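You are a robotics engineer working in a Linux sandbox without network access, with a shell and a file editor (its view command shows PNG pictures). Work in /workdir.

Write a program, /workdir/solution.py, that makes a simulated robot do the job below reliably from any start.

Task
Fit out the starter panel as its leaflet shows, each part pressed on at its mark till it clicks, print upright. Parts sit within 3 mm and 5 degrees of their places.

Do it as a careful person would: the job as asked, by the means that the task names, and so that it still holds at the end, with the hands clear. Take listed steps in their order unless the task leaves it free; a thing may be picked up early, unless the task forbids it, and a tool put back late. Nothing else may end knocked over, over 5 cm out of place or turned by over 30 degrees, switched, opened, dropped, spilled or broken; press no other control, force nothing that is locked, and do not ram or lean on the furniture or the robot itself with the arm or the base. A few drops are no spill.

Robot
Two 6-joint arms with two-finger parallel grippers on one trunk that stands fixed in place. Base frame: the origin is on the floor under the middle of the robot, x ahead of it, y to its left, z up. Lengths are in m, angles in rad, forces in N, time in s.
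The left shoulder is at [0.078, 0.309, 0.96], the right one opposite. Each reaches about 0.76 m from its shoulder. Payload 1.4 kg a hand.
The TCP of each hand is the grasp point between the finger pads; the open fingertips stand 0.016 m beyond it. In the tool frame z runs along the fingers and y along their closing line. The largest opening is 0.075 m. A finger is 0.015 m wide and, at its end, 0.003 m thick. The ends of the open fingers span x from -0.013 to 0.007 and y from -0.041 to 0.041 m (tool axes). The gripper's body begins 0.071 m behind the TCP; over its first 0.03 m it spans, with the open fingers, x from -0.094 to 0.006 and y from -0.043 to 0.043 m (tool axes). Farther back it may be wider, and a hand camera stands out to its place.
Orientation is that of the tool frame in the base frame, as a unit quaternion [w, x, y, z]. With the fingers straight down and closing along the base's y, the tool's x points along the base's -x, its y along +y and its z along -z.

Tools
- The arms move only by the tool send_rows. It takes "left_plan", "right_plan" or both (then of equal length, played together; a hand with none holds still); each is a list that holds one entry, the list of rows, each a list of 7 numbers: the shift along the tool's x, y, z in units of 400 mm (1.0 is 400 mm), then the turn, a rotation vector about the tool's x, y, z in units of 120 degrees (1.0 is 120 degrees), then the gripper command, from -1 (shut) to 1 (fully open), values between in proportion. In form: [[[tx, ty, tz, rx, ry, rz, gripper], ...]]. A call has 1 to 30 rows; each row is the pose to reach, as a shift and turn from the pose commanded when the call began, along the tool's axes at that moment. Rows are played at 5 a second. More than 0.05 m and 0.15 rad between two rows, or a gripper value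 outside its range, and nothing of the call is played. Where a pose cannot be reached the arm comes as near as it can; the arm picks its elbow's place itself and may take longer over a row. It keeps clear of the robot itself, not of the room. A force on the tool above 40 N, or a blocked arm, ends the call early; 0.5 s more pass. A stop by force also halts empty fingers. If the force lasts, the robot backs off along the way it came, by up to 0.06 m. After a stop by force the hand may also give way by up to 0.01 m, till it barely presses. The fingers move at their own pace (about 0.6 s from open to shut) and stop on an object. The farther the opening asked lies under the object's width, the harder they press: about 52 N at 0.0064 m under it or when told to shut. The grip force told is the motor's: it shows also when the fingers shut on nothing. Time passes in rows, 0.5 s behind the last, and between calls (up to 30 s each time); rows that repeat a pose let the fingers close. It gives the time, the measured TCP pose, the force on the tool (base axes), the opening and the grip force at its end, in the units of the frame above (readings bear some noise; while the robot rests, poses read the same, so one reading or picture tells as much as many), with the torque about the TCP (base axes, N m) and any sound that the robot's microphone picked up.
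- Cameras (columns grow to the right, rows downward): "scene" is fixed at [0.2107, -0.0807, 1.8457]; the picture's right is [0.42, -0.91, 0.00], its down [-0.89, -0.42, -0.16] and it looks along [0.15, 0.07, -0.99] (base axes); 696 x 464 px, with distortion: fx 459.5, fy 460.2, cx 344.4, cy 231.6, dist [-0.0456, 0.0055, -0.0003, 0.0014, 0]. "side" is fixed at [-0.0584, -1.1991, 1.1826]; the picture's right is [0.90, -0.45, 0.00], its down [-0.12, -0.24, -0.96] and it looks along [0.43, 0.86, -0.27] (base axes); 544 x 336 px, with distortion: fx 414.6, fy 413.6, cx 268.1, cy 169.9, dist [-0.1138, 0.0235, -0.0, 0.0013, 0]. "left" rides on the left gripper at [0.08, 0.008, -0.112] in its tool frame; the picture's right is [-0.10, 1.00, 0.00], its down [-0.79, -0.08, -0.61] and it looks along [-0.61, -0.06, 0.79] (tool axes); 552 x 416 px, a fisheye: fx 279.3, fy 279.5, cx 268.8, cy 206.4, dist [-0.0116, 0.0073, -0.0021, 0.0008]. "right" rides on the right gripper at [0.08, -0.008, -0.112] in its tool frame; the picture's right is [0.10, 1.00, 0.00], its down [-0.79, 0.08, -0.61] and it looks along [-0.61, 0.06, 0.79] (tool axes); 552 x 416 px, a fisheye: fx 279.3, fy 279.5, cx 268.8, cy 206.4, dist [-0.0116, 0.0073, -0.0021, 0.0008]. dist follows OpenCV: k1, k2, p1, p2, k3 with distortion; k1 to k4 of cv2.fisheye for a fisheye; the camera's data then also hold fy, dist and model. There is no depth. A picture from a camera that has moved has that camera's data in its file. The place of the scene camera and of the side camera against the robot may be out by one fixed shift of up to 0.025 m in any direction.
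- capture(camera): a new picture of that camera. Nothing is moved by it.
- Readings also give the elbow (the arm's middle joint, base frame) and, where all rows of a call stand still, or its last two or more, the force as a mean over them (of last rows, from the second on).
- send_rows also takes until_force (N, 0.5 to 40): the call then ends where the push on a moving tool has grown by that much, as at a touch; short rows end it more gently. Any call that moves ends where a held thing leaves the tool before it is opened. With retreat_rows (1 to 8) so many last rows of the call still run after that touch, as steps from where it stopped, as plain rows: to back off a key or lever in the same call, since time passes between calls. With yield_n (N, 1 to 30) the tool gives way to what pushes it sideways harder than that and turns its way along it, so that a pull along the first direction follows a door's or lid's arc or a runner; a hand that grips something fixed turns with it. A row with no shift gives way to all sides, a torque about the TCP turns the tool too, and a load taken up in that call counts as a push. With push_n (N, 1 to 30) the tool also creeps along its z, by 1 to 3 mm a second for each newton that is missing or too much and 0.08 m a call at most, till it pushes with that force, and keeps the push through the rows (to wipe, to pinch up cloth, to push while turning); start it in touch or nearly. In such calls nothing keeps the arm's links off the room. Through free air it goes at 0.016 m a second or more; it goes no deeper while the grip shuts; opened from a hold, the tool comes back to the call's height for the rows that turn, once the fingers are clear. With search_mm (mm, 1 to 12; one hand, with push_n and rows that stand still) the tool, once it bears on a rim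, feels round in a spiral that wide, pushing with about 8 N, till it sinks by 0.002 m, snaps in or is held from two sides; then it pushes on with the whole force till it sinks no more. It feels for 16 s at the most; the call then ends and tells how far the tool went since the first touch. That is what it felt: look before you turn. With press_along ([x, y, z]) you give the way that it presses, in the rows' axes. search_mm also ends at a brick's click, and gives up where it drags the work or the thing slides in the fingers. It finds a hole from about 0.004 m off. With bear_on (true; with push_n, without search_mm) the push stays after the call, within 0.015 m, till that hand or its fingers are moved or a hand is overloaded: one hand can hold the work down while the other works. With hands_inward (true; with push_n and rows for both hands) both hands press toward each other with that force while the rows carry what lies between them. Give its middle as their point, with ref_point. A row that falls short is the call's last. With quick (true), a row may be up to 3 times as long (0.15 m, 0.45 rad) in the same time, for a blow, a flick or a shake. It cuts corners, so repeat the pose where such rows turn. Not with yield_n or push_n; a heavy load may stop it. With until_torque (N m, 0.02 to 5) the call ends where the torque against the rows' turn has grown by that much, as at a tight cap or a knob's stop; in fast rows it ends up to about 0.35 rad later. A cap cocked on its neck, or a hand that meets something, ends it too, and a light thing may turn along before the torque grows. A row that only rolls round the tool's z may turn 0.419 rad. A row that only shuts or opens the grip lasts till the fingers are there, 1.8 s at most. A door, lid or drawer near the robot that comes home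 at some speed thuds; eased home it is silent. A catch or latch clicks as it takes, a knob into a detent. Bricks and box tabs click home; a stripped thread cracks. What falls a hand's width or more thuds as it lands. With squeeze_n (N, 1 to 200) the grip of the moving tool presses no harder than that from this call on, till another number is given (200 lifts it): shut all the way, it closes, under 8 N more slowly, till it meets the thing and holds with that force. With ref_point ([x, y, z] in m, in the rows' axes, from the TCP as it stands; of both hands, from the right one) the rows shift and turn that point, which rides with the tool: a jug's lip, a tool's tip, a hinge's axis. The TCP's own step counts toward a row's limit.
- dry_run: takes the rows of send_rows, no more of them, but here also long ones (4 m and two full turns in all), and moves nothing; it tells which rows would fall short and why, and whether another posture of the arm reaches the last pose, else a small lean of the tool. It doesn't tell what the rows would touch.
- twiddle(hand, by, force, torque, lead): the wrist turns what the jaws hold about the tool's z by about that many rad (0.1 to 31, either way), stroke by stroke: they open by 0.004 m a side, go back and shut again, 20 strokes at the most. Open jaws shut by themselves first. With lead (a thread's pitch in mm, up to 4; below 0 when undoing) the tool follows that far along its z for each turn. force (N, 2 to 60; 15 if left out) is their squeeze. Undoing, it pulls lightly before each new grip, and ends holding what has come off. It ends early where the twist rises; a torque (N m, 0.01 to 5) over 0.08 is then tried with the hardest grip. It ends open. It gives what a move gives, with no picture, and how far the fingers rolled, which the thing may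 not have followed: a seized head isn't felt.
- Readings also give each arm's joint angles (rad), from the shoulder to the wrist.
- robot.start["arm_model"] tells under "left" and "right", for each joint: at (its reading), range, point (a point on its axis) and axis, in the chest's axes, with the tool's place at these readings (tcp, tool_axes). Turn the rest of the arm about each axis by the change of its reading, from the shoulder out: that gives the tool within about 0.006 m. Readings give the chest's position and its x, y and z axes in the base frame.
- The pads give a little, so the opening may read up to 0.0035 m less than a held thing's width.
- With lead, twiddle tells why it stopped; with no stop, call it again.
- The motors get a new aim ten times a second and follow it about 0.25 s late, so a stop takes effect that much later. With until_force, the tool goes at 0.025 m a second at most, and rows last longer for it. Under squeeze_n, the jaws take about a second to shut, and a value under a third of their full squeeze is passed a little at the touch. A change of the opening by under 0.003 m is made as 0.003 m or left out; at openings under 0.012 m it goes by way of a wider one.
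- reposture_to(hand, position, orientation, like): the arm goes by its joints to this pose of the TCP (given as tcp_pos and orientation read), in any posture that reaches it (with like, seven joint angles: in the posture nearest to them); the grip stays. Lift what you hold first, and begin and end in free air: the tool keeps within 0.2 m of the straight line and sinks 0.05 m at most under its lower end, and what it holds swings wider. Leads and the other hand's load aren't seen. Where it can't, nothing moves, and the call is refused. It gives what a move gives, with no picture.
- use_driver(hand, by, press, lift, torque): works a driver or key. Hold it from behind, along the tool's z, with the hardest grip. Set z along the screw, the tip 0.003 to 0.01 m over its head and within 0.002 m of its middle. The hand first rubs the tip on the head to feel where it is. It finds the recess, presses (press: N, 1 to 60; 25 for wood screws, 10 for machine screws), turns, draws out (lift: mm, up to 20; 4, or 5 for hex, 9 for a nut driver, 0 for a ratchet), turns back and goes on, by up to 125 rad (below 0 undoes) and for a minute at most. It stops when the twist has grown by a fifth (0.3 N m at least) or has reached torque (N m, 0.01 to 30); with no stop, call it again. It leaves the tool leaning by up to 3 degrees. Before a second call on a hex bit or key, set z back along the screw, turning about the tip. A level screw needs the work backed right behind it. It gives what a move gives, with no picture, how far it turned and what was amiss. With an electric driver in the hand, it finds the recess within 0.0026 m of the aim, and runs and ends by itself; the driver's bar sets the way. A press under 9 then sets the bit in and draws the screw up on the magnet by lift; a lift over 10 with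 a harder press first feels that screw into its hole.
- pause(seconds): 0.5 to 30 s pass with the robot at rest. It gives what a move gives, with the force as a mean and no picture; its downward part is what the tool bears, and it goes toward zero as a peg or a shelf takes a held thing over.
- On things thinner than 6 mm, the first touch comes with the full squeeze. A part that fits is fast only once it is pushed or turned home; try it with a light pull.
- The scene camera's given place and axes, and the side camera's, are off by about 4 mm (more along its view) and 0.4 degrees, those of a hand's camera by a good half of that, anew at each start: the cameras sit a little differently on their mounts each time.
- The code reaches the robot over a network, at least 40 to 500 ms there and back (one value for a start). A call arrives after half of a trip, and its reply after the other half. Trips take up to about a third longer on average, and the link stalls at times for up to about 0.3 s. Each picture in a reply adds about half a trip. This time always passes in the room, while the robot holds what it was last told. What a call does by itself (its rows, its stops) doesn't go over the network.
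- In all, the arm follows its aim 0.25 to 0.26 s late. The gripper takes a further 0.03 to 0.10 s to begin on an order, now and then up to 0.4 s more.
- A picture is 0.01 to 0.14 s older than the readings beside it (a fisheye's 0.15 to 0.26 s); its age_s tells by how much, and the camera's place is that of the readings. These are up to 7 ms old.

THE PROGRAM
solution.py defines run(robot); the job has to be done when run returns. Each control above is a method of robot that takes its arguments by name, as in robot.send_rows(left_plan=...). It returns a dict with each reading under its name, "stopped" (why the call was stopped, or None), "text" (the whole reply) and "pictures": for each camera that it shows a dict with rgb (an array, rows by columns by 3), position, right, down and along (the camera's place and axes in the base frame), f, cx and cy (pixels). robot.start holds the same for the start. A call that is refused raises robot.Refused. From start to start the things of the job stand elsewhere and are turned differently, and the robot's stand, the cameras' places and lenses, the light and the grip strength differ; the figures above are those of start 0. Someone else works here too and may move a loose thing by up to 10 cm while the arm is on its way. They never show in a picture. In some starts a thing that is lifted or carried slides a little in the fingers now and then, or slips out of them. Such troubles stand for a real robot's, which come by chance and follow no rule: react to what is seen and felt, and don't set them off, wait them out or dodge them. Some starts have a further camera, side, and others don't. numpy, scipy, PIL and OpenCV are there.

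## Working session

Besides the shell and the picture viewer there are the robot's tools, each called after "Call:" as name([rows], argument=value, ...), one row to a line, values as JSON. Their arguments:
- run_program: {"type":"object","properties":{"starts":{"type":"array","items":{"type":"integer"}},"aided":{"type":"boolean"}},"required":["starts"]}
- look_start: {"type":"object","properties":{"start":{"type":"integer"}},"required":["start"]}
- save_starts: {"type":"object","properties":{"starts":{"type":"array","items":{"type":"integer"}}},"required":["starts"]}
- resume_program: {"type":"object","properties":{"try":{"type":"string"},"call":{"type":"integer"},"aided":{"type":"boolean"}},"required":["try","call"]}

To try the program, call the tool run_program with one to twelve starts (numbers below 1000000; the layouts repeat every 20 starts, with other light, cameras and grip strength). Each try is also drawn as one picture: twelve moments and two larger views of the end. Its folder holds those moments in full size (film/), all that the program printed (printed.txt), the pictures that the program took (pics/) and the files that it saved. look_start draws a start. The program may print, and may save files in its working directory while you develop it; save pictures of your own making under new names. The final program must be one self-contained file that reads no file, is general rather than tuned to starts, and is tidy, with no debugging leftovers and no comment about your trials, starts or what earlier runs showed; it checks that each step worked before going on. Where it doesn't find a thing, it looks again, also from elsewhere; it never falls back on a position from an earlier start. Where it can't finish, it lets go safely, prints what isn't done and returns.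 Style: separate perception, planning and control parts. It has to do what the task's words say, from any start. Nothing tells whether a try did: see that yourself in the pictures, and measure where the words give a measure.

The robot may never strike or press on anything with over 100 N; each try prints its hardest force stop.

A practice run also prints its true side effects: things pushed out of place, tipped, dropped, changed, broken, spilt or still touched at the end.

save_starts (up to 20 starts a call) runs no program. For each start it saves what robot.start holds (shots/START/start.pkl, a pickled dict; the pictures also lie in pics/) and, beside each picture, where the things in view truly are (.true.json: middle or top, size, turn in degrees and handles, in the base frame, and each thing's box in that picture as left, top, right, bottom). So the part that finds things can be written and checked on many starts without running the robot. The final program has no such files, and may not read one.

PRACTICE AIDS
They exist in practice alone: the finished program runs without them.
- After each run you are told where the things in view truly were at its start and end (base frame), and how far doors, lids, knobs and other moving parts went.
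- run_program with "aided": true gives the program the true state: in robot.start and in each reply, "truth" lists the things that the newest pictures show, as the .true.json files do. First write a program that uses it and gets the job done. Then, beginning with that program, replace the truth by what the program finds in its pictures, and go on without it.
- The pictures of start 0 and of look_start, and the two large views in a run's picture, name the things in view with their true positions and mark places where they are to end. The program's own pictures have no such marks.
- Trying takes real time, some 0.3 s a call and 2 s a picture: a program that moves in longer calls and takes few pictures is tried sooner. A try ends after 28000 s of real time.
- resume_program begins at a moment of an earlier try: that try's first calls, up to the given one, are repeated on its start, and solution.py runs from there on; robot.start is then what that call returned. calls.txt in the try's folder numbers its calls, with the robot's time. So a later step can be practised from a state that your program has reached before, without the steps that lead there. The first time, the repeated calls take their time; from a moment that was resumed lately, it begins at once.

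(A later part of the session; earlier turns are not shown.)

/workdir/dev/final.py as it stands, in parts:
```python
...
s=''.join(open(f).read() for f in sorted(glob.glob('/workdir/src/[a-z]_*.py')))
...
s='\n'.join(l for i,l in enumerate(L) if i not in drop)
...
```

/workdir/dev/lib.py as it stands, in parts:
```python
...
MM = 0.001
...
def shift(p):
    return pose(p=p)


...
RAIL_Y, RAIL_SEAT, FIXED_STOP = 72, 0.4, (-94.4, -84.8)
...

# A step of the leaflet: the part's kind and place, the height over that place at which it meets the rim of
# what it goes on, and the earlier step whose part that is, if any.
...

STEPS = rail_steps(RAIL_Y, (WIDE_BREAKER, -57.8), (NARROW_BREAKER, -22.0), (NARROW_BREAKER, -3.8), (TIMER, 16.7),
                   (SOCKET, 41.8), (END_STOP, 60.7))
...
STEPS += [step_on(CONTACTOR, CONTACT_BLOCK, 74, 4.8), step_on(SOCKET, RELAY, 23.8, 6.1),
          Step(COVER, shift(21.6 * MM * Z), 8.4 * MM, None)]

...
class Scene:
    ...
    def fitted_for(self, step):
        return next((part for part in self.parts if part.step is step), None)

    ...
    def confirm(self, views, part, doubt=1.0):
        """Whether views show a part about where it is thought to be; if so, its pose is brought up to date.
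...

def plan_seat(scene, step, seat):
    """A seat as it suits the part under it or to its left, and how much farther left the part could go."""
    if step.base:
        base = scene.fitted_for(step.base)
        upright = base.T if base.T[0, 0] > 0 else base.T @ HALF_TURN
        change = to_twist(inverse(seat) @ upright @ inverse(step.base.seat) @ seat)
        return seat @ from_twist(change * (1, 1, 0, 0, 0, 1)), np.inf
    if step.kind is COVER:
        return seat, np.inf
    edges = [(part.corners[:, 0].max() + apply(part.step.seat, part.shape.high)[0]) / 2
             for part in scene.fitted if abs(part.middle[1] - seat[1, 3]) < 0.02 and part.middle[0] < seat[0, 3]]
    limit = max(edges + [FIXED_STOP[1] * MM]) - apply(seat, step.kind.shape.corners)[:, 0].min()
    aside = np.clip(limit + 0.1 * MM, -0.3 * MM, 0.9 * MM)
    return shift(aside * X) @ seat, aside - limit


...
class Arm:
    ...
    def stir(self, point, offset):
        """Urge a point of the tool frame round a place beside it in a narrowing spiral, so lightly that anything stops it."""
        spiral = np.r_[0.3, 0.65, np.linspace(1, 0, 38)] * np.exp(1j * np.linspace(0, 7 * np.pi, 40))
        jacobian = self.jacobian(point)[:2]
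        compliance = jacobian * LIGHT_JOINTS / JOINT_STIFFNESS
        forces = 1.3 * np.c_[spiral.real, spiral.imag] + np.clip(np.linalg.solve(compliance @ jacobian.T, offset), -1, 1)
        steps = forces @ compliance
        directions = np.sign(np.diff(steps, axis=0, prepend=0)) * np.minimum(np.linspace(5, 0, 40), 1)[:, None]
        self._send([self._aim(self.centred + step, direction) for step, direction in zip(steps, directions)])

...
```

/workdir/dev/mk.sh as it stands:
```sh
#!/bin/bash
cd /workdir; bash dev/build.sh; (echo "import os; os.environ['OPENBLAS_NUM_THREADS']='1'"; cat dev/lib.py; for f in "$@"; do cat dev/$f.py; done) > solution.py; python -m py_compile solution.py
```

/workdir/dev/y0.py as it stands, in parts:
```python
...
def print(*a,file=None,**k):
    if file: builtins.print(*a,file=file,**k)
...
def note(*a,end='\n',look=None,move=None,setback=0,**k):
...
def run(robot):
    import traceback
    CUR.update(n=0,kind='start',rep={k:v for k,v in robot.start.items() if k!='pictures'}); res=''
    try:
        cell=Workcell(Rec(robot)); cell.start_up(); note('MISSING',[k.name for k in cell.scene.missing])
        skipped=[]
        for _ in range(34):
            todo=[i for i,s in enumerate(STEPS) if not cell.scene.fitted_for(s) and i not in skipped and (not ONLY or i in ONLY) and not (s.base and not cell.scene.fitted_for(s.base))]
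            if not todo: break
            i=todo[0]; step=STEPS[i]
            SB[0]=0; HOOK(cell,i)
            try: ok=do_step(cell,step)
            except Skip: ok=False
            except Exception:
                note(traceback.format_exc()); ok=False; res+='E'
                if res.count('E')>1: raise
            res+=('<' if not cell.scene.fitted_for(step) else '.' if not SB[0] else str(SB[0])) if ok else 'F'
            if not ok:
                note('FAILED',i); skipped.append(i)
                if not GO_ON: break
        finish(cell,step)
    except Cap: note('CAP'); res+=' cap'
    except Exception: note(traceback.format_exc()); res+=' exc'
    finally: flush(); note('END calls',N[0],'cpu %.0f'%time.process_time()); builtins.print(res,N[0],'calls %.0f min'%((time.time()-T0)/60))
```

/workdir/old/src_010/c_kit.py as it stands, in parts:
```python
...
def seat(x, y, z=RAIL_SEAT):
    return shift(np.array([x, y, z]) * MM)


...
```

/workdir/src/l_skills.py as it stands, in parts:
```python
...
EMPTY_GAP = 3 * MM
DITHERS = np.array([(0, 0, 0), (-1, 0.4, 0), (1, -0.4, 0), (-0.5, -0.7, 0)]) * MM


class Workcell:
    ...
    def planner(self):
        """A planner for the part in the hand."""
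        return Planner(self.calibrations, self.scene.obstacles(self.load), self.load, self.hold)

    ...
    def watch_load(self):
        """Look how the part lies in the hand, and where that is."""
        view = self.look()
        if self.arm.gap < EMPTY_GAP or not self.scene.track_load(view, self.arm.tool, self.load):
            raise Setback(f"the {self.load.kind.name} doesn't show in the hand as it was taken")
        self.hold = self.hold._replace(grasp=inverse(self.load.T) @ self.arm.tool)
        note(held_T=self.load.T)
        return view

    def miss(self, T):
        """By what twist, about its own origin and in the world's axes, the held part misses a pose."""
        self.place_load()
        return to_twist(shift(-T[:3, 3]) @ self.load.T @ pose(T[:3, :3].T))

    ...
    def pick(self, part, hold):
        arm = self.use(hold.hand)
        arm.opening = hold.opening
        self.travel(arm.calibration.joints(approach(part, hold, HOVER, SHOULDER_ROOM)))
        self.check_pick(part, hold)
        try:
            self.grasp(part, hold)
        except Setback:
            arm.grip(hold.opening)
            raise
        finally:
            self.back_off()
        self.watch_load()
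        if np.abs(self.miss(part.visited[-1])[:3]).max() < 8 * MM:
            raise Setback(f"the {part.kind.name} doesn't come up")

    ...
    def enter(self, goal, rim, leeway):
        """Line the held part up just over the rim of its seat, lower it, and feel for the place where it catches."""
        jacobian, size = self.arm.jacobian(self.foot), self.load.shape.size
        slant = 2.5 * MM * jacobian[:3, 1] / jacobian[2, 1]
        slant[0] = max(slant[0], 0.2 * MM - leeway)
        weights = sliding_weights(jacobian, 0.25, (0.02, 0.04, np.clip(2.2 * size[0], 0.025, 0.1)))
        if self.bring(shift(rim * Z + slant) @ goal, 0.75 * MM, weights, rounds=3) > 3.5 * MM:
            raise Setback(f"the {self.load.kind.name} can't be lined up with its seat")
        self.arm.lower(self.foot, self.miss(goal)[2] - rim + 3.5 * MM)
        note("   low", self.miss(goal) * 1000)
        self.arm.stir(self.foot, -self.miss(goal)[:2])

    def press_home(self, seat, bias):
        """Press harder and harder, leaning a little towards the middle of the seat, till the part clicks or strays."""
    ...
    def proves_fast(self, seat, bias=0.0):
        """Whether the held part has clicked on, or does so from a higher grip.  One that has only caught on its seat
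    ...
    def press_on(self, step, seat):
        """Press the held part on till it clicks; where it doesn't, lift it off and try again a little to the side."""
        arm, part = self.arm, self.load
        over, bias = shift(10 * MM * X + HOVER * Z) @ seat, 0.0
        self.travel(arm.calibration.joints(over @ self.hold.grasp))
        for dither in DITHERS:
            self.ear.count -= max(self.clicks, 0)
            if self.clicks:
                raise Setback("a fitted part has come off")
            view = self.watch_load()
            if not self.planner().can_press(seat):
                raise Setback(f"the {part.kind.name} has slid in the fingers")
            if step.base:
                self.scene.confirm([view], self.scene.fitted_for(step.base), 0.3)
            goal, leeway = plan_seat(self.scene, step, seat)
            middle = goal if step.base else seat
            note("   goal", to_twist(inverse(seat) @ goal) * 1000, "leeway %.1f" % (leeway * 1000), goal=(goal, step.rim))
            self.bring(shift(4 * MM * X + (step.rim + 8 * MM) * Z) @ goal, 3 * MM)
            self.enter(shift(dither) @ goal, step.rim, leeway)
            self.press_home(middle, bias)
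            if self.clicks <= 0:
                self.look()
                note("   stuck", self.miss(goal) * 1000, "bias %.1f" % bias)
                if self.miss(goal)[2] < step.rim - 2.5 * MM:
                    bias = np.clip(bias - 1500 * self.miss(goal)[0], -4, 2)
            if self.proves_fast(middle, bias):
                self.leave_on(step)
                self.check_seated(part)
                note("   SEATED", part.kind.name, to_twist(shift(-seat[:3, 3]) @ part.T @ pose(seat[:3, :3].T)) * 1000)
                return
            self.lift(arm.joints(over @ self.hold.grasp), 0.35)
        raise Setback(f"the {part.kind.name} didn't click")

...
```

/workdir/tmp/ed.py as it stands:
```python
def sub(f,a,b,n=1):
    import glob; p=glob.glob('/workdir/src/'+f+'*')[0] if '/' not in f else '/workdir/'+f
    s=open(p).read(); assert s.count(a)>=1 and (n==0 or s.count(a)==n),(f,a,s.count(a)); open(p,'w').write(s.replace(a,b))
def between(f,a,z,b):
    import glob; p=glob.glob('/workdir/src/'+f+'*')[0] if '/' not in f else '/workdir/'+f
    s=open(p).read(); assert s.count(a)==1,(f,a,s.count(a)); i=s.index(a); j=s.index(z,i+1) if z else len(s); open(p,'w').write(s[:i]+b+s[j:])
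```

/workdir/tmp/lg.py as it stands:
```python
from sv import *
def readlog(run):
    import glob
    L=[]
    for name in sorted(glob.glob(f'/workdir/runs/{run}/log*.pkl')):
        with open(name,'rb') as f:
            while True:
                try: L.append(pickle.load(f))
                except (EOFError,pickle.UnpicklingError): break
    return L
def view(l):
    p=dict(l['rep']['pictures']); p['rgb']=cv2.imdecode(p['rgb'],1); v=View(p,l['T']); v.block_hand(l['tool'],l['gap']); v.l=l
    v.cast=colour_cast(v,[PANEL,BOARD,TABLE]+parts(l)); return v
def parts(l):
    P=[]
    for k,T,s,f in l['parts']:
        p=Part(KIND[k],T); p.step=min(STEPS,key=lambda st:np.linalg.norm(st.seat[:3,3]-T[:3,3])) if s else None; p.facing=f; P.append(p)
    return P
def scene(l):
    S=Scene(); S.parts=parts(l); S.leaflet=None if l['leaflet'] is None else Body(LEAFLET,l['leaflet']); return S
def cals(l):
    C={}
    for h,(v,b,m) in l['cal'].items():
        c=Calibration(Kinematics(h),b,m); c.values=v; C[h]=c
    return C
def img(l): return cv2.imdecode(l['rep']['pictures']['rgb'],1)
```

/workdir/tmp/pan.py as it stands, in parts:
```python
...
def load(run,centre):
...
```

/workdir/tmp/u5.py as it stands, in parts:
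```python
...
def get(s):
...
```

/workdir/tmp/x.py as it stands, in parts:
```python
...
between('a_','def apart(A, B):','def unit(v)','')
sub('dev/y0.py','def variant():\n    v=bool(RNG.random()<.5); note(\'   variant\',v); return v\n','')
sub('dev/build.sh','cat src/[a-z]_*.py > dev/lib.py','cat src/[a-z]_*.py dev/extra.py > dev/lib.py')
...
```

```bash
cd /workdir/runs && F='cut -c1-200'; sed -n 1,62p 027_start140/out.txt | grep -v " at \[.*\] [0-9.]*$" | $F; echo ......; sed -n '336,346p;384,390p' 027_start140/out.txt | $F; echo ......; sed -n '246,266p' 027_start160/out.txt | $F;  echo ......; sed -n '316,330p' 027_start156/out.txt | $F; echo .....; sed -n '88,97p' 027_start155/out.txt | $F;  echo .....; sed -n '474,481p' 027_start158/out.txt | $F
```

```text
f2.8 f3.3 f3.1 f2.4 f5.8 f1.1 f3.7 f1.1 f5.1 f1.8 f1.4 f2.3 f3.1 f5.3 f1.7 f1.3 f1.6 f4.7 f1.6 f4.3 f0.8 f3.0 f1.9 f1.5 f3.5 f2.0 f1.8 f1.9 f1.9 f1.6 f2.0 MISSING []
STEP 0 wide breaker left down cost 21.2 at [-197.   154.8   15.8] up [ 1.   0.  -0.2] z [ 0.2  0.5 -0.8] pad [22.   0.  62.7] y [-0. -1. -0.] # 76 cpu 15 min 3
f3.2 f5.5     #80 m0.86 e12.1      confirm wide breaker 0.78 moved 3.9 0.7
f10.0 10.1 5.6 2.2     #84 m0.80 e10.8      confirm wide breaker 0.74 moved 1.4 0.3
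f0.6 0.7    gap 46.3 of 44.6
f4.6     #88 m0.87 e9.7      load ['0.26', '0.26', '0.30'] [  3.5  -0.6   1.3  -9.7  -4.6 -14.1]
  SETBACK the wide breaker doesn't show in the hand as it was taken
    #90 m0.91 e3.7      load ['0.25', '0.26', '0.32'] [  3.5  -0.5   1.8 -10.1  -2.7 -21.2]
f0.9     #102 m0.65 e8.2      confirm wide breaker 0.76 moved 9.6 8.2
STEP 0 wide breaker left down cost 12.9 at [-183.9   68.3   18.5] up [1. 0. 0.] z [ 0.3  0.3 -0.9] pad [22.   0.  62.7] y [-0. -1. -0.] # 102 cpu 16 min 4
f1.3     #104 m0.42 e4.3      confirm wide breaker 0.85 moved 4.0 0.6
f2.6 2.6     #106 m0.66 e5.3      confirm wide breaker 0.75 moved 4.2 0.8
f4.0 4.0 2.6 1.5    gap 44.7 of 44.6
f2.2     #112 m0.75 e1.9      load ['0.80', '0.81', '0.81'] [ 0.9  0.2 -0.9  3.   1.3  2. ]
   then False 19.4 [-214.7   72.6   18.7] z [ 0.4 -0.1 -0.9]
f1.0     #124 m0.68 e2.7      confirm wide breaker 0.78 moved 1.8 0.8
STEP 0 wide breaker right down cost 15.3 at [-181.8   56.8   18.6] up [ 1. -0.  0.] z [-0.7  0.2 -0.7] pad [22.   0.  62.7] y [0. 1. 0.] # 124 cpu 19 min 5
f0.9 f6.8     #130 m0.90 e1.0      confirm wide breaker 0.78 moved 1.4 0.7
f3.3 3.3 1.9     #133 m0.85 e1.8      confirm wide breaker 0.73 moved 0.3 0.4
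f1.1 1.1    gap 44.7 of 44.6
f4.1     #137 m0.85 e3.8      load ['0.77', '0.77', '0.78'] [ 0.2  0.2  0.6 -3.2 -1.8 -8.8]
   then False 9.6 [285.   15.   -7.8] z [-0.6  0.4 -0.7]
   !! 138 {} stopped in row 6 (right hand): the held thing left the tool; the commanded pose is now the measured one
  SETBACK the right arm fell short: stopped in row 6 (right hand): the held thing left the tool; the commanded pose is now the measured one
f2.1   SEARCH [-155.9   50.3  280.8] ['wide breaker']
f3.6 f3.6     #147 m0.87 e2.3f2.3     #149 m0.84 e2.3f2.0     #151 m0.83 e1.5f1.8     #153 m0.85 e1.8f6.5     #155 m0.80 e2.1      confirm contactor 0.70 moved 0.1 0.8
      confirm narrow breaker 0.74 moved 0.9 0.7
      confirm timer 0.75 moved 0.5 0.4
STEP 0 wide breaker right down cost 14.7 at [-161.    37.9   18.8] up [ 1.  0. -0.] z [-0.6  0.3 -0.8] pad [22.   0.  62.7] y [0. 1. 0.] # 155 cpu 22 min 5
f1.6 f2.4     #161 m0.85 e1.6      confirm wide breaker 0.81 moved 1.0 0.1
f1.8 1.8     #163 m0.83 e1.1      confirm wide breaker 0.71 moved 0.3 0.3
f3.5 3.6 0.5    gap 44.8 of 44.6
f3.9     #168 m0.84 e2.9      load ['0.84', '0.84', '0.84'] [-0.9  0.2 -0.6 -5.8 -2.3  0.3]
   then False 10.0 [285.   15.   -7.8] z [-0.7  0.4 -0.6]
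f0.1     #183 m0.67 e0.3      confirm wide breaker 0.84 moved 0.6 0.7
STEP 0 wide breaker right press cost 6.9 at [283.9  11.9  29. ] up [-0. -0.  1.] z [-0.4  0.2 -0.9] pad [ 0.   0.  62.7] y [0. 1. 0.] # 183 cpu 23 min 6
f1.3     #185 m0.84 e1.2      confirm wide breaker 0.84 moved 0.4 0.1
f2.5 2.5     #187 m0.80 e1.2      confirm wide breaker 0.83 moved 0.6 0.2
f3.1 3.1 1.8 0.7    gap 44.8 of 44.6
f2.9     #193 m0.82 e1.4      load ['0.86', '0.87', '0.86'] [ 0.3  0.3 -0.4 -6.4  3.3  2.6]
   then True 6.0 [-57.8  72.    0.4] z [-0.5 -0.  -0.9]
   !! 194 {} stopped in row 4 (right hand): the held thing left the tool; the commanded pose is now the measured one
  SETBACK the right arm fell short: stopped in row 4 (right hand): the held thing left the tool; the commanded pose is now the measured one
f1.1   SEARCH [280.6  10.5 264.5] ['wide breaker']
f2.8     #199 m0.96 e2.7f2.4     #201 m0.99 e1.5f1.2     #203 m0.85 e1.2f1.1     #205 m0.87 e0.9f2.9     #207 m0.78 e1.2      confirm grey terminal 0.87 moved 0.5 0.2
      confirm blue terminal 0.80 moved 1.0 0.5
      confirm grey terminal 0.86 moved 0.8 0.3
      confirm green terminal 0.85 moved 0.7 0.8
      confirm contact block 0.83 moved 0.4 0.3
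      confirm end stop 0.79 moved 0.8 0.7
      confirm end stop 0.74 moved 0.7 0.2
      confirm orange relay 0.78 moved 0.3 0.1
STEP 0 wide breaker right press cost 6.9 at [288.1  -1.9  29. ] up [ 0. -0.  1.] z [-0.4  0.2 -0.9] pad [ 0.   0.  62.7] y [0. 1. 0.] # 207 cpu 27 min 7
f2.3     #209 m0.83 e1.9      confirm wide breaker 0.84 moved 0.6 0.2
f1.3 1.3     #211 m0.81 e0.6      confirm wide breaker 0.88 moved 0.3 0.1
f2.0 2.0 1.4    gap 44.8 of 44.6
f2.5     #216 m0.82 e1.7      load ['0.87', '0.88', '0.88'] [ 0.6  0.2 -0.3  1.6 -1.6 -6.5]
   then True 5.6 [-57.8  72.    0.4] z [-0.5  0.  -0.9]
......
   F25 [ -2.7  -1.4   1.7 -15.5  13.6   3. ]
   !! 850 {'heard': 'snap'} None
   F31 [ -3.6  -2.3  -0.7 -19.3  15.7   4.9]
   click at [ -3.6  -0.4 -24.7]
f1.8     #854 m0.88 e1.0      confirm overload relay 0.75 moved 0.7 0.5
   SEATED overload relay [-0.3  0.4 -0.  -7.4 -1.3  2.7]
STEP 8 grey terminal right down cost 15.7 at [ 168.2 -167.9   -1.2] up [-1. -0. -0.] z [ 0.4  0.7 -0.6] pad [-3.6  0.  26.3] y [ 0. -1.  0.] # 854 cpu 87 min 38
   !! 855 {'right hand out of reach, approached as far as the arm can': "row 17 (row 17: the arm would meet the robot's body; short by 0.004 m and 0.07 rad)"} None
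  SETBACK the right arm fell short: out of reach
  SEARCH [ 168.2 -167.9   -1.2] []
f1.0     #858 m0.84 e1.7f0.5     #860 m0.80 e0.6f1.0     #862 m0.84 e2.7f2.4     #864 m0.87 e1.5f0.8     #866 m0.84 e1.7      confirm grey terminal 0.85 moved 0.7 0.3
f1.0     #953 m0.83 e0.8      confirm grey terminal 0.73 moved 0.3 0.2
   SEATED grey terminal [    0.3     0.1    -0.      2.5     0.1 -3138.8]
STEP 9 grey terminal right down cost 18.4 at [ 168.4 -167.8   -1.8] up [-1. -0. -0.] z [ 0.4  0.7 -0.6] pad [-3.6  0.  26.3] y [ 0. -1.  0.] # 953 cpu 155 min 43
   !! 954 {'right hand out of reach, approached as far as the arm can': "row 16 (row 16: the arm would meet the robot's body; short by 0.006 m and 0.035 rad)"} None
  SETBACK the right arm fell short: out of reach
  SEARCH [ 168.4 -167.8   -1.8] []
  ADRIFT
......
   click at [ -0.3  -0.  -24.6]
f1.6     #641 m0.86 e0.6      confirm overload relay 0.71 moved 0.5 0.6
   SEATED overload relay [ 0.2  0.2 -0.1 -8.7 -3.7 -2.7]
STEP 8 grey terminal right down cost 15.7 at [ 168.4 -168.    -1.5] up [-1. -0. -0.] z [ 0.4  0.7 -0.6] pad [-3.6  0.  26.3] y [ 0. -1.  0.] # 641 cpu 86 min 27
   !! 643 {'right hand out of reach, approached as far as the arm can': "row 1 (row 1: the arm would meet the robot's body; short by 0.005 m and 0.017 rad)"} None
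  SETBACK the right arm fell short: out of reach
  SEARCH [ 168.4 -168.    -1.5] []
  ADRIFT
f2.1     #646 m0.86 e1.9f3.2     #649 m0.80 e1.4f2.4     #651 m0.84 e1.3f2.1     #653 m0.89 e0.5f3.2     #655 m0.85 e1.1      confirm grey terminal 0.85 moved 0.4 0.2
      confirm grey terminal 0.76 moved 0.6 0.3
      confirm grey terminal 0.77 moved 0.3 0.6
      confirm blue terminal 0.83 moved 1.2 0.2
      confirm green terminal 0.85 moved 0.3 0.2
STEP 8 grey terminal right down cost 18.6 at [ 168.2 -168.1   -1.7] up [-1.  0.  0.] z [ 0.4  0.7 -0.6] pad [-3.6  0.  26.3] y [ 0. -1.  0.] # 655 cpu 112 min 28
f2.7     #657 m0.62 e3.2      confirm grey terminal 0.78 moved 1.0 0.4
   !! 658 {'right hand out of reach, approached as far as the arm can': "row 1 (row 1: the arm would meet the robot's body; short by 0.004 m and 0.017 rad)"} None
  ADRIFT
  ADRIFT
f1.1   SETBACK the right arm fell short: out of reach
  SEARCH [ 168.9 -167.3   -1.7] []
  ADRIFT
......
f1.9     #750 m0.69 e0.7      load ['0.78', '0.79', '0.79'] [-0.6 -0.6  0.2 -1.1  3.8  4.3]
   then False 8.1 [ 213.7 -114.3   -1.9] z [-0.  -0.1 -1. ]
f2.0 f0.4 0.4     #753 m0.64 e1.7   at [-0.3 -0.5  2.1 -0.3 -1.4  4.1] 2.2
f1.1     #759 m0.73 e0.8      confirm blue terminal 0.78 moved 1.6 1.9
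  DEAD END
  SEARCH [-155.   263.6    4.2] []
f3.9 f1.5     #764 m0.89 e1.1f1.6     #766 m0.81 e0.6f2.9     #768 m0.79 e2.6f1.5     #770 m0.81 e0.3f5.9     #772 m0.99 e0.1      confirm grey terminal 0.17 moved 1.2 1.2
f2.3     #775 m0.89 e0.7f5.9     #777 m0.91 e1.9f2.8     #779 m0.90 e0.9f2.4     #781 m0.91 e0.6f2.5     #783 m0.87 e1.2f3.8     #785 m0.83 e1.9f2.3     #787 m0.82 e1.4f1.8     #789 m0.84 e0.5f3.1    
      confirm end stop 0.81 moved 1.1 0.1
      confirm green terminal 0.81 moved 0.5 0.3
      confirm blue terminal 0.77 moved 0.5 0.3
      confirm contact block 0.70 moved 0.5 0.3
      confirm orange relay 0.76 moved 0.6 0.7
STEP 10 grey terminal right down cost 18.7 at [382.1 -95.4  -5.1] up [-1.   0.2 -0.2] z [-0.3 -0.1 -0.9] pad [-5.9  0.  16. ] y [0. 1. 0.] # 818 cpu 121 min 38
f0.7     #820 m0.76 e1.9      confirm grey terminal 0.75 moved 0.6 1.5
.....
f3.6 3.5 3.3 1.6 1.1 1.0 0.7 1.0     #264 m0.87 e0.4   at [ 0.7 -0.1 -0.  -6.8  4.5 -7.8] 0.8
0.8 1.0 0.9 0.8 0.6     #269 m0.87 e0.5   at [ 0.2 -0.1  0.3  0.6  6.5  1.5] 0.4
   low [ 0.7 -0.6  5.2 -2.5  5.8  1.5]
   F12 [-0.2  2.8  8.3  8.7 12.6  1.5]
   F18 [  0.1   1.7   6.3 -14.8  36.1  -7.9]
   F25 [ -0.    0.9   6.5 -22.7  40.7 -14.6]
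   F31 [ -0.3   0.7   6.7 -33.2  44.  -25.2]
   !! 277 {} stopped in row 5 (right hand): the arm was blocked; the commanded pose is now the measured one
  SETBACK the right arm fell short: stopped in row 5 (right hand): the arm was blocked; the commanded pose is now the measured one
f2.6    pull 15 rose 17.4
.....
f1.2     #1062 m0.85 e0.5      confirm green terminal 0.81 moved 0.6 0.5
   SEATED green terminal [-0.5  0.3 -0.1 -3.8  4.4  5.8]
STEP 13 end stop left down cost 22.6 at [ 155.  -113.    -2.3] up [-1. -0. -0.] z [ 0.   0.7 -0.7] pad [-4.8  0.  22.9] y [ 0. -1.  0.] # 1062 cpu 181 min 50
f1.7 f5.9     #1067 m0.62 e2.8      confirm end stop 0.85 moved 3.7 0.2
   !! 1068 {'left hand out of reach, approached as far as the arm can': "row 1 (row 1: the arm would meet the robot's body; short by 0.01 m and 0.017 rad)"} None
f0.6   SETBACK the left arm fell short: out of reach
  SEARCH [ 154.5 -109.5   -3.3] []
f2.4 f0.4     #1076 m0.87 e2.0f2.0     #1078 m0.80 e2.8f1.7     #1080 m0.83 e0.7f1.5     #1082 m0.92 e1.0f0.7     #1084 m0.84 e1.0STEP 13 end stop right down cost 22.9 at [ 154.5 -109.5   -3.3] up [-1
```

```bash
cd /workdir/tmp && cat > x7.py <<'E'
from u5 import *
f=lambda t:'%2.0f,%2.0f,%2.0f'%tuple(t['d']+(0,0,.3))
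for st in (14,15):
  for r in sorted(os.listdir('../runs')):
    if r[:3] not in sys.argv[1:]: continue
    for a in get(r):
        if a['step']!=st or not a['tr'] or (a['k'] and not a['ok']): continue
        T=a['tr']; pr=[t for t in T if np.any(t['tq']) and t['nudge']]
        pre=[t for t in T if not np.any(t['tq']) and (not pr or t['n']<pr[0]['n'])]
        est=(a['held'][:3,3]-STEPS[st].seat[:3,3])*1000
        print(r[9:],st,a['hand'],a['k'],a['z'][:2],'cam',-a['tool'][:2,0],'est',est[:2],'|',' | '.join(f(t) for t in [pre[0]]+pre[-3:-2]+pre[-1:]+pr[:1]),'OK' if a['ok'] else 'no')
E
python x7.py 027; grep -h -A22 "STEP 16.*press" ../runs/027*/out.txt | grep "low\|F12\|F18\|click at" | cut -c1-60 | paste -sd' ' | sed 's/   low/\nlow/g' | cut -c1-200
```

```text
145 14 R 0 [ -0.3   0.0] cam [ -1.0   0.0] est [ -0.2   1.7] |  1, 2, 9 |  2, 1, 5 | -0, 3, 5 | -0, 3, 5 no
145 14 R 1 [ -0.3   0.0] cam [ -1.0   0.0] est [ -1.1   0.8] | -0, 1, 9 | -0, 0, 1 | -0, 0, 1 | -0, 0, 1 OK
150 14 R 0 [ -0.3   0.0] cam [ -1.0   0.0] est [ -0.5   1.6] |  1, 2, 8 |  1, 1, 4 |  1, 1, 4 |  1, 0, 1 OK
153 14 R 0 [ -0.1  -0.0] cam [ -1.0   0.0] est [  0.3   1.2] |  1, 1, 8 |  2, 0, 5 |  2,-1, 5 | -0, 0, 1 OK
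155 14 L 0 [  0.3   0.0] cam [ -1.0   0.0] est [  0.4   1.3] |  1, 2, 9 | -0, 0, 2 | -0, 1, 2 |  1, 1, 1 OK
156 14 R 0 [ -0.3   0.0] cam [ -1.0   0.0] est [ -0.6   0.7] |  1, 1,10 |  1, 0, 3 |  1, 0, 2 |  1, 0, 1 OK
158 14 R 0 [ -0.0   0.0] cam [  0.0   1.0] est [  0.7   0.9] |  1, 0, 8 |  1, 0, 6 | -0, 0, 6 |  1, 0, 1 OK
163 14 R 0 [  0.0   0.3] cam [ -0.0  -1.0] est [ -1.1   0.9] | -1, 2, 8 | -1, 1, 3 | -0, 1, 2 | -1, 1, 1 OK
166 14 L 0 [ -0.1   0.0] cam [  1.0   0.0] est [  2.3   1.8] |  1, 2, 9 | -0, 1, 4 | -0, 1, 4 | -0, 1, 1 OK
175 14 L 0 [  0.3  -0.0] cam [ -1.0   0.0] est [ -1.0   2.1] | -0, 2,10 | -1, 1, 5 | -2, 2, 5 | -2, 2, 5 no
175 14 L 0 [ -0.0   0.0] cam [  1.0   0.0] est [ -3.2   4.8] | -4, 5, 9 | -5, 4, 5 | -7, 3, 5 | -7, 3, 5 no
175 14 L 0 [ -0.0   0.0] cam [ -0.0   1.0] est [ -0.2   0.7] | -0, 0, 8 | -0,-1, 4 | -0, 0, 4 | -0, 0, 1 OK
176 14 R 0 [ -0.3   0.0] cam [ -1.0   0.0] est [  0.5   0.3] |  2, 0, 7 |  1, 1, 1 |  1, 1, 1 |  1, 1, 1 OK
145 15 R 0 [ -0.4   0.0] cam [  0.9  -0.0] est [  1.1   0.5] |  0, 1, 8 | -1, 0, 7 | -1, 0, 7 | -1, 0, 4 OK
150 15 R 0 [ -0.1  -0.0] cam [  1.0  -0.0] est [ -0.3   1.0] | -2, 1,11 | -1, 1, 9 |  0, 1, 8 | -1, 0, 3 OK
153 15 R 0 [ -0.1   0.0] cam [  1.0  -0.0] est [  0.2   0.8] | -2, 1,12 | -1, 0, 8 | -1, 0, 8 | -1, 0, 4 OK
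155 15 R 0 [ -0.5   0.0] cam [  0.9   0.0] est [  0.1   1.7] |  0, 2, 7 |  0, 2, 7 |  0, 1, 7 |  0,-0, 3 OK
156 15 R 0 [ -0.4   0.0] cam [  0.9  -0.0] est [ -0.4   1.5] |  1, 1, 7 |  1, 1, 7 |  1, 1, 8 |  1,-0, 3 OK
158 15 R 0 [ -0.1  -0.0] cam [  1.0   0.0] est [ -0.8   0.7] | -2, 1,10 | -1, 0, 7 | -1, 0, 7 | -1, 0, 5 OK
163 15 L 0 [ -0.0  -0.0] cam [  1.0  -0.0] est [ -0.5  -0.8] | -1, 0,10 |  0, 0, 7 |  0, 0, 7 |  0, 0, 4 OK
166 15 L 0 [  0.4  -0.0] cam [  0.9  -0.0] est [ -0.7   0.7] | -3, 1,12 | -3, 0, 9 | -4, 2, 9 | -4, 2, 7 no
166 15 L 0 [  0.4  -0.0] cam [  0.9   0.0] est [ -1.6   0.5] | -4, 1, 9 | -4, 1, 7 | -4, 2, 7 | -4, 2, 7 no
166 15 R 0 [ -0.5   0.0] cam [ -0.9  -0.0] est [ -1.4   0.8] |  0, 1,10 |  0, 0, 7 |  0, 0, 8 |  0, 0, 4 OK
175 15 R 0 [ -0.5  -0.0] cam [  0.9   0.0] est [  1.0   3.0] |  2, 3, 7 |  1, 4, 7 |  0,-0, 7 |  0,-0, 5 OK
176 15 R 0 [ -0.4   0.0] cam [  0.9  -0.0] est [  0.7   0.9] |  0,-0,10 | -1, 1, 7 | -1, 1, 7 | -1,-0, 3 OK

low [-0.3 -0.2  3.1 -9.   0.2  1. ]    F12 [-0.2  0.6  4.1 -4.7 -0.5 -0.3]    F18 [-1.3  0.6 -1.9 -8.5  3.4  1.9]    click at [  0.4  -1.1 -12. ] 
low [-0.5 -0.1  6.1 -8.9  3.6  2.7]    F12 [-0.6  0.5  6.9 -6.5  4.2  3. ]    F18 [-0.4  0.3  5.1 -9.   3.6  2.8]    click at [  0.7  -0.9 -24.7] 
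low [  0.5  -0.7   7.3 -17.4  10.5  -4. ]    F12 [ 1.5  1.4  8.  -8.9  6.9 -1. ]    F18 [  2.1   1.4   5.5 -14.2   2.5  -1.5] 
low [ -0.1  -0.8   6.5 -14.   -4.6  -1.1]    F12 [ 0.7  0.5  7.5 -9.4 -6.2 -2.9]    F18 [ -1.2  -0.   -0.7 -13.2  -5.8   0.9]    click at [ -1.   -0.8 -18.3] 
low [ -0.3  -0.9   6.  -16.9   7.1   0.3]    F12 [ 0.2  3.2  7.8 -4.6  1.4  3.4]    F18 [-0.   3.4  6.3 -9.4  4.4  2.2] 
low [ 0.1 -0.9  5.3 -9.3  3.7 -2. ]    F12 [-0.1  2.   8.3 -2.1 -2.1  2.1] 
low [-0.2 -0.7  4.9 -0.6  8.5  1.5]    F12 [ 0.8  3.1  7.9 14.9  6.8  2.4]    F18 [ 1.   3.4  6.2 12.3  6.5  0.8] 
low [ 0.2 -0.6  7.3 -7.5 -6.2 -0.9]    F12 [-0.6  0.7  7.9 -2.1 -4.   2.1]    F18 [-0.9  0.9  0.4 -6.1 -6.6  2. ]    click at [  0.9  -1.2 -24.7] 
low [  0.4  -0.1   5.7 -17.6  -9.5   1.9]    F12 [-0.9  2.1  8.2 -9.6 -4.6  2.1]    F18 [ -0.8   0.4  -1.3 -22.8  -9.2   3.5]    click at [  1.6  -2.3 -11.9] 
low [ -0.2  -0.8   5.3 -19.4   5.9   1.7]    F12 [  0.6   0.6   6.2 -13.5   1.9   4.1]    F18 [  1.5  -0.1  -1.6 -22.2  -0.    0.3]    click at [ -0.8  -1.  -18.3] 
low [ -0.1  -0.7   7.1 -11.1   6.6   1. ]    F12 [ 0.4  0.3  7.8 -7.9  4.7  3.5]    F18 [ -1.   -0.3  -1.1 -14.   11.4   2.3]    click at [ -0.6  -0.4 -18.3] 
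low [ -2.1  -0.6   5.5 -21.3   4.   -1. ]    F12 [ -0.2   1.2   6.9 -15.1  -3.4   0.4]    F18 [  0.6   0.5  -0.8 -18.   -4.    0. ]    click at [  0.2  -1.9 -12. ] 
low [-0.6  0.2  8.4 -0.5  9.8 -1.7]    F12 [ 0.8  1.5  9.9  4.4  5.2 -2.5]    F18 [-0.2 -0.1 -1.1 -7.2 10.  -2.1]    click at [ -1.4  -2.3 -11.9]
```

```bash
cd /workdir/tmp && grep -n "\.base\b" ../src/* | grep -v "self.base\|calibration.base"; cat > x3.py <<'E'
from ed import *
sub('k_','''        directions = np.sign(np.diff(steps, axis=0, prepend=0)) * np.minimum(np.linspace(5, 0, 40), 1)[:, None]
''','''        directions = np.sign(np.diff(steps, axis=0, prepend=0))
''')
between('c_',"# A step of the leaflet:",'STEPS = rail_steps(','''# A step of the leaflet: the part's kind and place, and the height over that place at which it meets the rim of
# what it goes on.
Step = collections.namedtuple("Step", "kind seat rim")


def rail_steps(y, *places):
    return [Step(kind, shift(np.array([x, y, RAIL_SEAT]) * MM), 6.9 * MM) for kind, x in places]


def step_on(base, kind, height, rim):
    return Step(kind, next(step.seat for step in STEPS if step.kind is base) @ shift(height * MM * Z), rim * MM)


''')
sub('c_','8.4 * MM, None)]','8.4 * MM)]')
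between('i_','def plan_seat(','    edges = ','''def plan_seat(scene, step, seat):
    """A seat on a rail as it suits the part to its left, and how much farther left the part could go."""
    if seat[2, 3] > 2 * RAIL_SEAT * MM:
        return seat, np.inf
''')
sub('l_','''DITHERS = np.array([(0, 0, 0), (-1, 0.4, 0), (1, -0.4, 0), (-0.5, -0.7, 0)]) * MM
''','''
# The attempts to press a part on: how far off its seat it is aimed (mm), and whether it is stirred on the rim.
ATTEMPTS = [((0, 0, 0), False), ((-1, 0, 0), True), ((1, -0.7, 0), False), ((-2, 0.7, 0), False), ((2, 0, 0), True)]
''')
sub('l_','''        """Line the held part up just over the rim of its seat, lower it, and feel for the place where it catches."""''','''        """Line the held part up just over the rim of its seat, and lower it."""''')
sub('l_','''        self.arm.stir(self.foot, -self.miss(goal)[:2])
''','')
sub('l_','for dither in DITHERS:','for offset, stirred in ATTEMPTS:')
sub('l_','''            view = self.watch_load()
            if not self.planner()''','''            self.watch_load()
            if not self.planner()''')
sub('l_','''            if step.base:
                self.scene.confirm([view], self.scene.fitted_for(step.base), 0.3)
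            goal, leeway = plan_seat(self.scene, step, seat)
            middle = goal if step.base else seat
''','''            goal, leeway = plan_seat(self.scene, step, seat)
            aside = shift(np.array(offset) * MM)
''')
sub('l_','''            self.enter(shift(dither) @ goal, step.rim, leeway)
            self.press_home(middle, bias)
''','''            self.enter(aside @ goal, step.rim, leeway)
            if stirred:
                arm.stir(self.foot, -self.miss(aside @ goal)[:2])
            self.press_home(aside @ seat, bias)
''')
sub('l_','if self.proves_fast(middle, bias):','if self.proves_fast(seat, bias):')
sub('l_','''        note(held_T=self.load.T)
        return view
''','''        note(held_T=self.load.T)
''')
sub('dev/y0.py',' and not (s.base and not cell.scene.fitted_for(s.base))','')
E
python x3.py; grep -n "watch_load" ../src/*; cd ..; python dev/final.py; bash dev/mk.sh y0; sed -n '/def enter/,/def leave_on/p' src/l_skills.py | grep -v "note("
```

```text
../src/i_regrasp.py:221:    if step.base:
../src/i_regrasp.py:222:        base = scene.fitted_for(step.base)
../src/i_regrasp.py:224:        change = to_twist(inverse(seat) @ upright @ inverse(step.base.seat) @ seat)
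../src/l_skills.py:358:            if step.base:
../src/l_skills.py:359:                self.scene.confirm([view], self.scene.fitted_for(step.base), 0.3)
../src/l_skills.py:361:            middle = goal if step.base else seat
../src/l_skills.py:198:    def watch_load(self):
../src/l_skills.py:252:        self.watch_load()
../src/l_skills.py:355:            self.watch_load()
../src/l_skills.py:434:                self.watch_load()
unused ['_', 'run']
undefined set()
2433 lines; longest 141 ; >120: 41
    def enter(self, goal, rim, leeway):
        """Line the held part up just over the rim of its seat, and lower it."""
        jacobian, size = self.arm.jacobian(self.foot), self.load.shape.size
        slant = 2.5 * MM * jacobian[:3, 1] / jacobian[2, 1]
        slant[0] = max(slant[0], 0.2 * MM - leeway)
        weights = sliding_weights(jacobian, 0.25, (0.02, 0.04, np.clip(2.2 * size[0], 0.025, 0.1)))
        if self.bring(shift(rim * Z + slant) @ goal, 0.75 * MM, weights, rounds=3) > 3.5 * MM:
            raise Setback(f"the {self.load.kind.name} can't be lined up with its seat")
        self.arm.lower(self.foot, self.miss(goal)[2] - rim + 3.5 * MM)

    def press_home(self, seat, bias):
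        """Press harder and harder, leaning a little towards the middle of the seat, till the part clicks or strays."""
        lean = np.clip(-1500 * self.miss(seat)[:2], -2, 2) + (bias, 0)
        for force in np.linspace(12, HARDEST_PRESS, 4):
            if self.clicks or np.abs(self.miss(seat)[:2]).max() > 6 * MM:
                break
            self.arm.press(self.foot, np.r_[lean, -force])
        self.arm.relax()

    def stays_down(self, height):
        """Pull at the held part by aiming the soft arm that much higher; tells whether the part holds against that."""
        arm, start = self.arm, self.arm.tool
        self.lift(arm.joints(shift(height * Z) @ start), 0.2)
        if arm.tool[2, 3] - start[2, 3] > 4 * MM + height / 5:
            return False
        arm.relax()
        return True

    def grip_higher(self):
        """Take a part that has caught on its seat a little higher up, in case the fingertips stand on something."""
        arm = self.arm
        arm.grip(arm.gap + 6 * MM)
        with contextlib.suppress(Setback):
            arm.steer(shift(5 * MM * Z) @ self.load.T @ self.hold.grasp, 1.5 * MM)
        arm.grip(0)
        slide = to_twist(inverse(self.load.T @ self.hold.grasp) @ arm.tool) * (1, 0, 1, 0, 1, 0)
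        self.hold = self.hold._replace(grasp=self.hold.grasp @ from_twist(slide))

    def proves_fast(self, seat, bias=0.0):
        """Whether the held part has clicked on, or does so from a higher grip.  One that has only caught on its seat
        would drag the panel along, so it is pulled straight off."""
        if self.clicks > 0:
            return True
        if self.stays_down(15 * MM):
            if self.clicks <= 0:
                self.grip_higher()
                self.press_home(seat, bias)
            if self.clicks > 0 or self.stays_down(HOVER):
                return True
        self.ear.count -= max(self.clicks, 0)
        return False

    def press_on(self, step, seat):
        """Press the held part on till it clicks; where it doesn't, lift it off and try again a little to the side."""
        arm, part = self.arm, self.load
        over, bias = shift(10 * MM * X + HOVER * Z) @ seat, 0.0
        self.travel(arm.calibration.joints(over @ self.hold.grasp))
        for offset, stirred in ATTEMPTS:
            self.ear.count -= max(self.clicks, 0)
            if self.clicks:
                raise Setback("a fitted part has come off")
            self.watch_load()
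            if not self.planner().can_press(seat):
                raise Setback(f"the {part.kind.name} has slid in the fingers")
            goal, leeway = plan_seat(self.scene, step, seat)
            aside = shift(np.array(offset) * MM)
            self.bring(shift(4 * MM * X + (step.rim + 8 * MM) * Z) @ goal, 3 * MM)
            self.enter(aside @ goal, step.rim, leeway)
            if stirred:
                arm.stir(self.foot, -self.miss(aside @ goal)[:2])
            self.press_home(aside @ seat, bias)
            if self.clicks <= 0:
                self.look()
                if self.miss(goal)[2] < step.rim - 2.5 * MM:
                    bias = np.clip(bias - 1500 * self.miss(goal)[0], -4, 2)
            if self.proves_fast(seat, bias):
                self.leave_on(step)
                self.check_seated(part)
                return
            self.lift(arm.joints(over @ self.hold.grasp), 0.35)
        raise Setback(f"the {part.kind.name} didn't click")

    def leave_on(self, step):
```

```bash
cd /workdir/tmp && sed -n '108,136p' ../runs/027_start140/out.txt | cut -c1-170; grep -h -o "pull [0-9]* rose [-0-9.]*" ../runs/027*/out.txt | awk '{print $2":"$4}' | sort -t: -k2 -n | tr '\n' ' '; python q4.py 027_start140 353,380
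```

```text
f2.2 2.2     #333 m0.78 e1.2      confirm narrow breaker 0.86 moved 0.2 0.2
f3.3 3.2 1.5    gap 44.2 of 44.6
f1.5     #338 m0.84 e0.9      load ['0.91', '0.91', '0.91'] [ 0.7 -0.   0.1 -2.8  2.5  2.1]
   then True 5.6 [-22.   72.    0.4] z [-0.4 -0.  -0.9]
f2.3     #340 m0.87 e1.3      load ['0.79', '0.79', '0.79'] [-0.  -0.  -0.1 -1.4  0.1  2.2]
   goal [-0.2  0.   0.   0.   0.   0. ] leeway 0.1
f3.4 3.1 13.8 13.9 14.5 7.1 5.8     #347 m0.86 e1.4   at [ 1.8  1.1  5.3 -8.3 -0.1  5.4] 5.7
f2.9 3.0 1.2 1.4 1.8 0.7     #353 m0.86 e0.5   at [-0.3  0.2  1.2 -8.7 10.3  3.9] 0.6
   low [ -0.2   0.2   4.8 -17.1   9.9   3.9]
   F12 [-0.1  5.4 13.9 -3.7 14.5  0.6]
   F18 [ -0.9   2.6   3.9 -22.7  15.7   0.4]
   F25 [ -1.6   1.4   2.5 -33.3  16.9  -2.6]
   F31 [ -2.6   1.1   2.5 -39.4  21.1  -4.4]
    #362 m0.86 e2.8   stuck [  1.6   2.4   5.  -41.4   5.4 -19.5] bias 0.0
f20.5    pull 15 rose -4.9
f15.6 15.8    HIGHER [-8.1 -3.8  1.3 30.7  2.  25.5] 0.0442
   F12 [  1.3  -3.7   5.3 -79.4   5.3 -31.8]
   F18 [  0.5  -2.1   4.4 -82.7  31.2 -30.1]
   F25 [ -0.4  -2.2   4.9 -78.5  36.8 -17.7]
   F31 [ -1.1  -3.4   3.7 -83.3  41.2 -11.3]
f92.2    pull 50 rose 27.1
f4.5     #377 m0.85 e2.3      load ['0.44', '0.56', '0.63'] [ -3.5   0.2   2.9 -14.6 -10.9 -10.8]
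   goal [-0.2  0.   0.   0.   0.   0. ] leeway 0.1
f1.9 2.1     #379 m0.84 e1.2   at [ 2.2 -0.8  0.6 -5.4 -5.8 -0.4] 2.4
f5.8 6.0 6.2 6.1 6.1     #384 m0.83 e1.1   at [  5.8   2.9  -0.5   0.3 -12.1 -12.2] 6.6
f5.1 5.7 6.0 5.8 5.5     #389 m0.85 e1.0   at [ 4.3  3.7  5.5  8.8 -7.5 -0. ] 5.5
f4.1 3.6 3.9 3.5 4.1 2.1 3.2 1.4     #397 m0.83 e1.9   at [  2.9  -1.3  -2.8 -10.7 -10.5  -5.8] 2.7
   low [  3.3  -1.2   4.5 -15.1 -11.   -6.1]
   F12 [ 1.8  3.5 12.2 -1.9 -7.9 -7.6]
15:-4.9 15:3.9 15:5.1 15:12.4 15:14.3 15:14.3 15:14.4 15:14.5 15:14.5 15:14.6 15:14.6 15:14.6 15:14.6 15:14.6 15:14.8 15:15.0 15:15.0 15:15.1 15:15.2 15:15.2 15:15.4 15:15.5 15:15.5 15:15.6 15:15.7 15:16.0 15:16.0 15:16.8 15:16.8 15:17.0 15:17.4 15:17.5 15:17.5 15:17.6 15:17.7 15:17.7 15:17.9 15:18.4 15:18.9 15:19.2 15:20.0 15:22.4 15:22.8 15:25.6 50:27.1 353   seen [ -0.4   1.1  10.6] true [  0.0  -0.0  10.9] -90.0 1 
354 n read [ -0.9  -0.1   4.8] true [  0.0  -0.0   6.9] -90.0 1 ask 0 Fz 0  
355   read [  0.7   0.9  15.4] true [  1.0  -0.0  15.9] -90.0 1 ask 0 Fz -1  
356   read [  0.5   5.3  13.4] true [  1.0   5.0  14.9] -90.0 0 ask 0 Fz -1  
357 n read [ -0.4   2.9   3.9] true [  1.0   3.0   5.9] -90.0 1 ask -12 Fz 12  
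358 n read [ -1.1   1.7   2.5] true [  2.0   3.0   5.9] -90.0 1 ask -18 Fz 19  
359 n read [ -2.2   1.4   2.6] true [  2.0   3.0   5.9] -91.0 1 ask -25 Fz 23  
360 n read [ -2.4  -0.4  -2.8] true [  2.0   3.0   5.9] -91.0 2 ask -31 Fz 28  
361 n read [ -1.0   4.5   5.9] true [  2.0   4.0   5.9] -91.0 2 ask 0 Fz 2  
362   seen [ -0.4   1.1  10.6] true [  2.0   4.0   5.9] -91.0 2 
363 f read [  0.7  -1.8   1.4] true [  5.0   2.0   2.9] -92.0 4 ask 0 Fz 5  
364 n read [ -0.5  -1.6   2.5] true [  5.0   2.0   2.9] -92.0 4 ask 0 Fz 2  
365   read [  3.8  -8.3  -3.4] true [  5.0  -2.0  -0.1] -91.0 2 ask 0 Fz 0  
366 f read [  6.7  -9.0   1.0] true [  5.0  -2.0  -0.1] -91.0 2 ask 0 Fz -1  
367   read [  7.7  -7.4   0.3] true [  5.0  -2.0  -0.1] -91.0 2 ask 0 Fz 0  
368   read [  7.1  -1.4   2.3] true [  5.0   1.0   0.9] -91.0 3 ask 0 Fz 2  
369 n read [  3.9  -1.1   0.8] true [  6.0   1.0   0.9] -91.0 3 ask -12 Fz 15  
370 n read [  2.9  -0.9   1.2] true [  6.0   1.0   0.9] -90.0 3 ask -18 Fz 21  
371 n read [  2.2  -2.1  -0.0] true [  6.0   1.0  -0.1] -90.0 2 ask -25 Fz 26  
372 n read [  2.4  -6.0  -6.8] true [  6.0   1.0  -0.1] -90.0 2 ask -31 Fz 32  
373 n read [  4.5  -2.7  -0.4] true [  6.0   1.0   0.9] -90.0 2 ask 0 Fz 7  
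374   read [ 39.5 -84.3  25.5] true [ 36.0 -81.0  26.9] -91.0 8 ask 0 Fz -0  
375 f read [ 39.6 -84.9  26.0] true [ 36.0 -81.0  26.9] -91.0 8 ask 0 Fz -2  
376 f read [ 17.5   3.3  46.7] true [ 13.0   4.0  47.9] -89.0 5 ask 0 Fz -2  
377   seen [ 15.1   6.9  48.0] true [ 13.0   4.0  47.9] -89.0 5 
378 f read [  5.4   1.0  15.8] true [  3.0  -1.0  15.9] -90.0 5 ask 0 Fz 2  
379   seen [  6.0  -0.8  15.5] true [  3.0  -1.0  15.9] -90.0 5 
380 f read [  4.3   4.1   9.9] true [  2.0   4.0   9.9] -90.0 5 ask 0 Fz -0  
```

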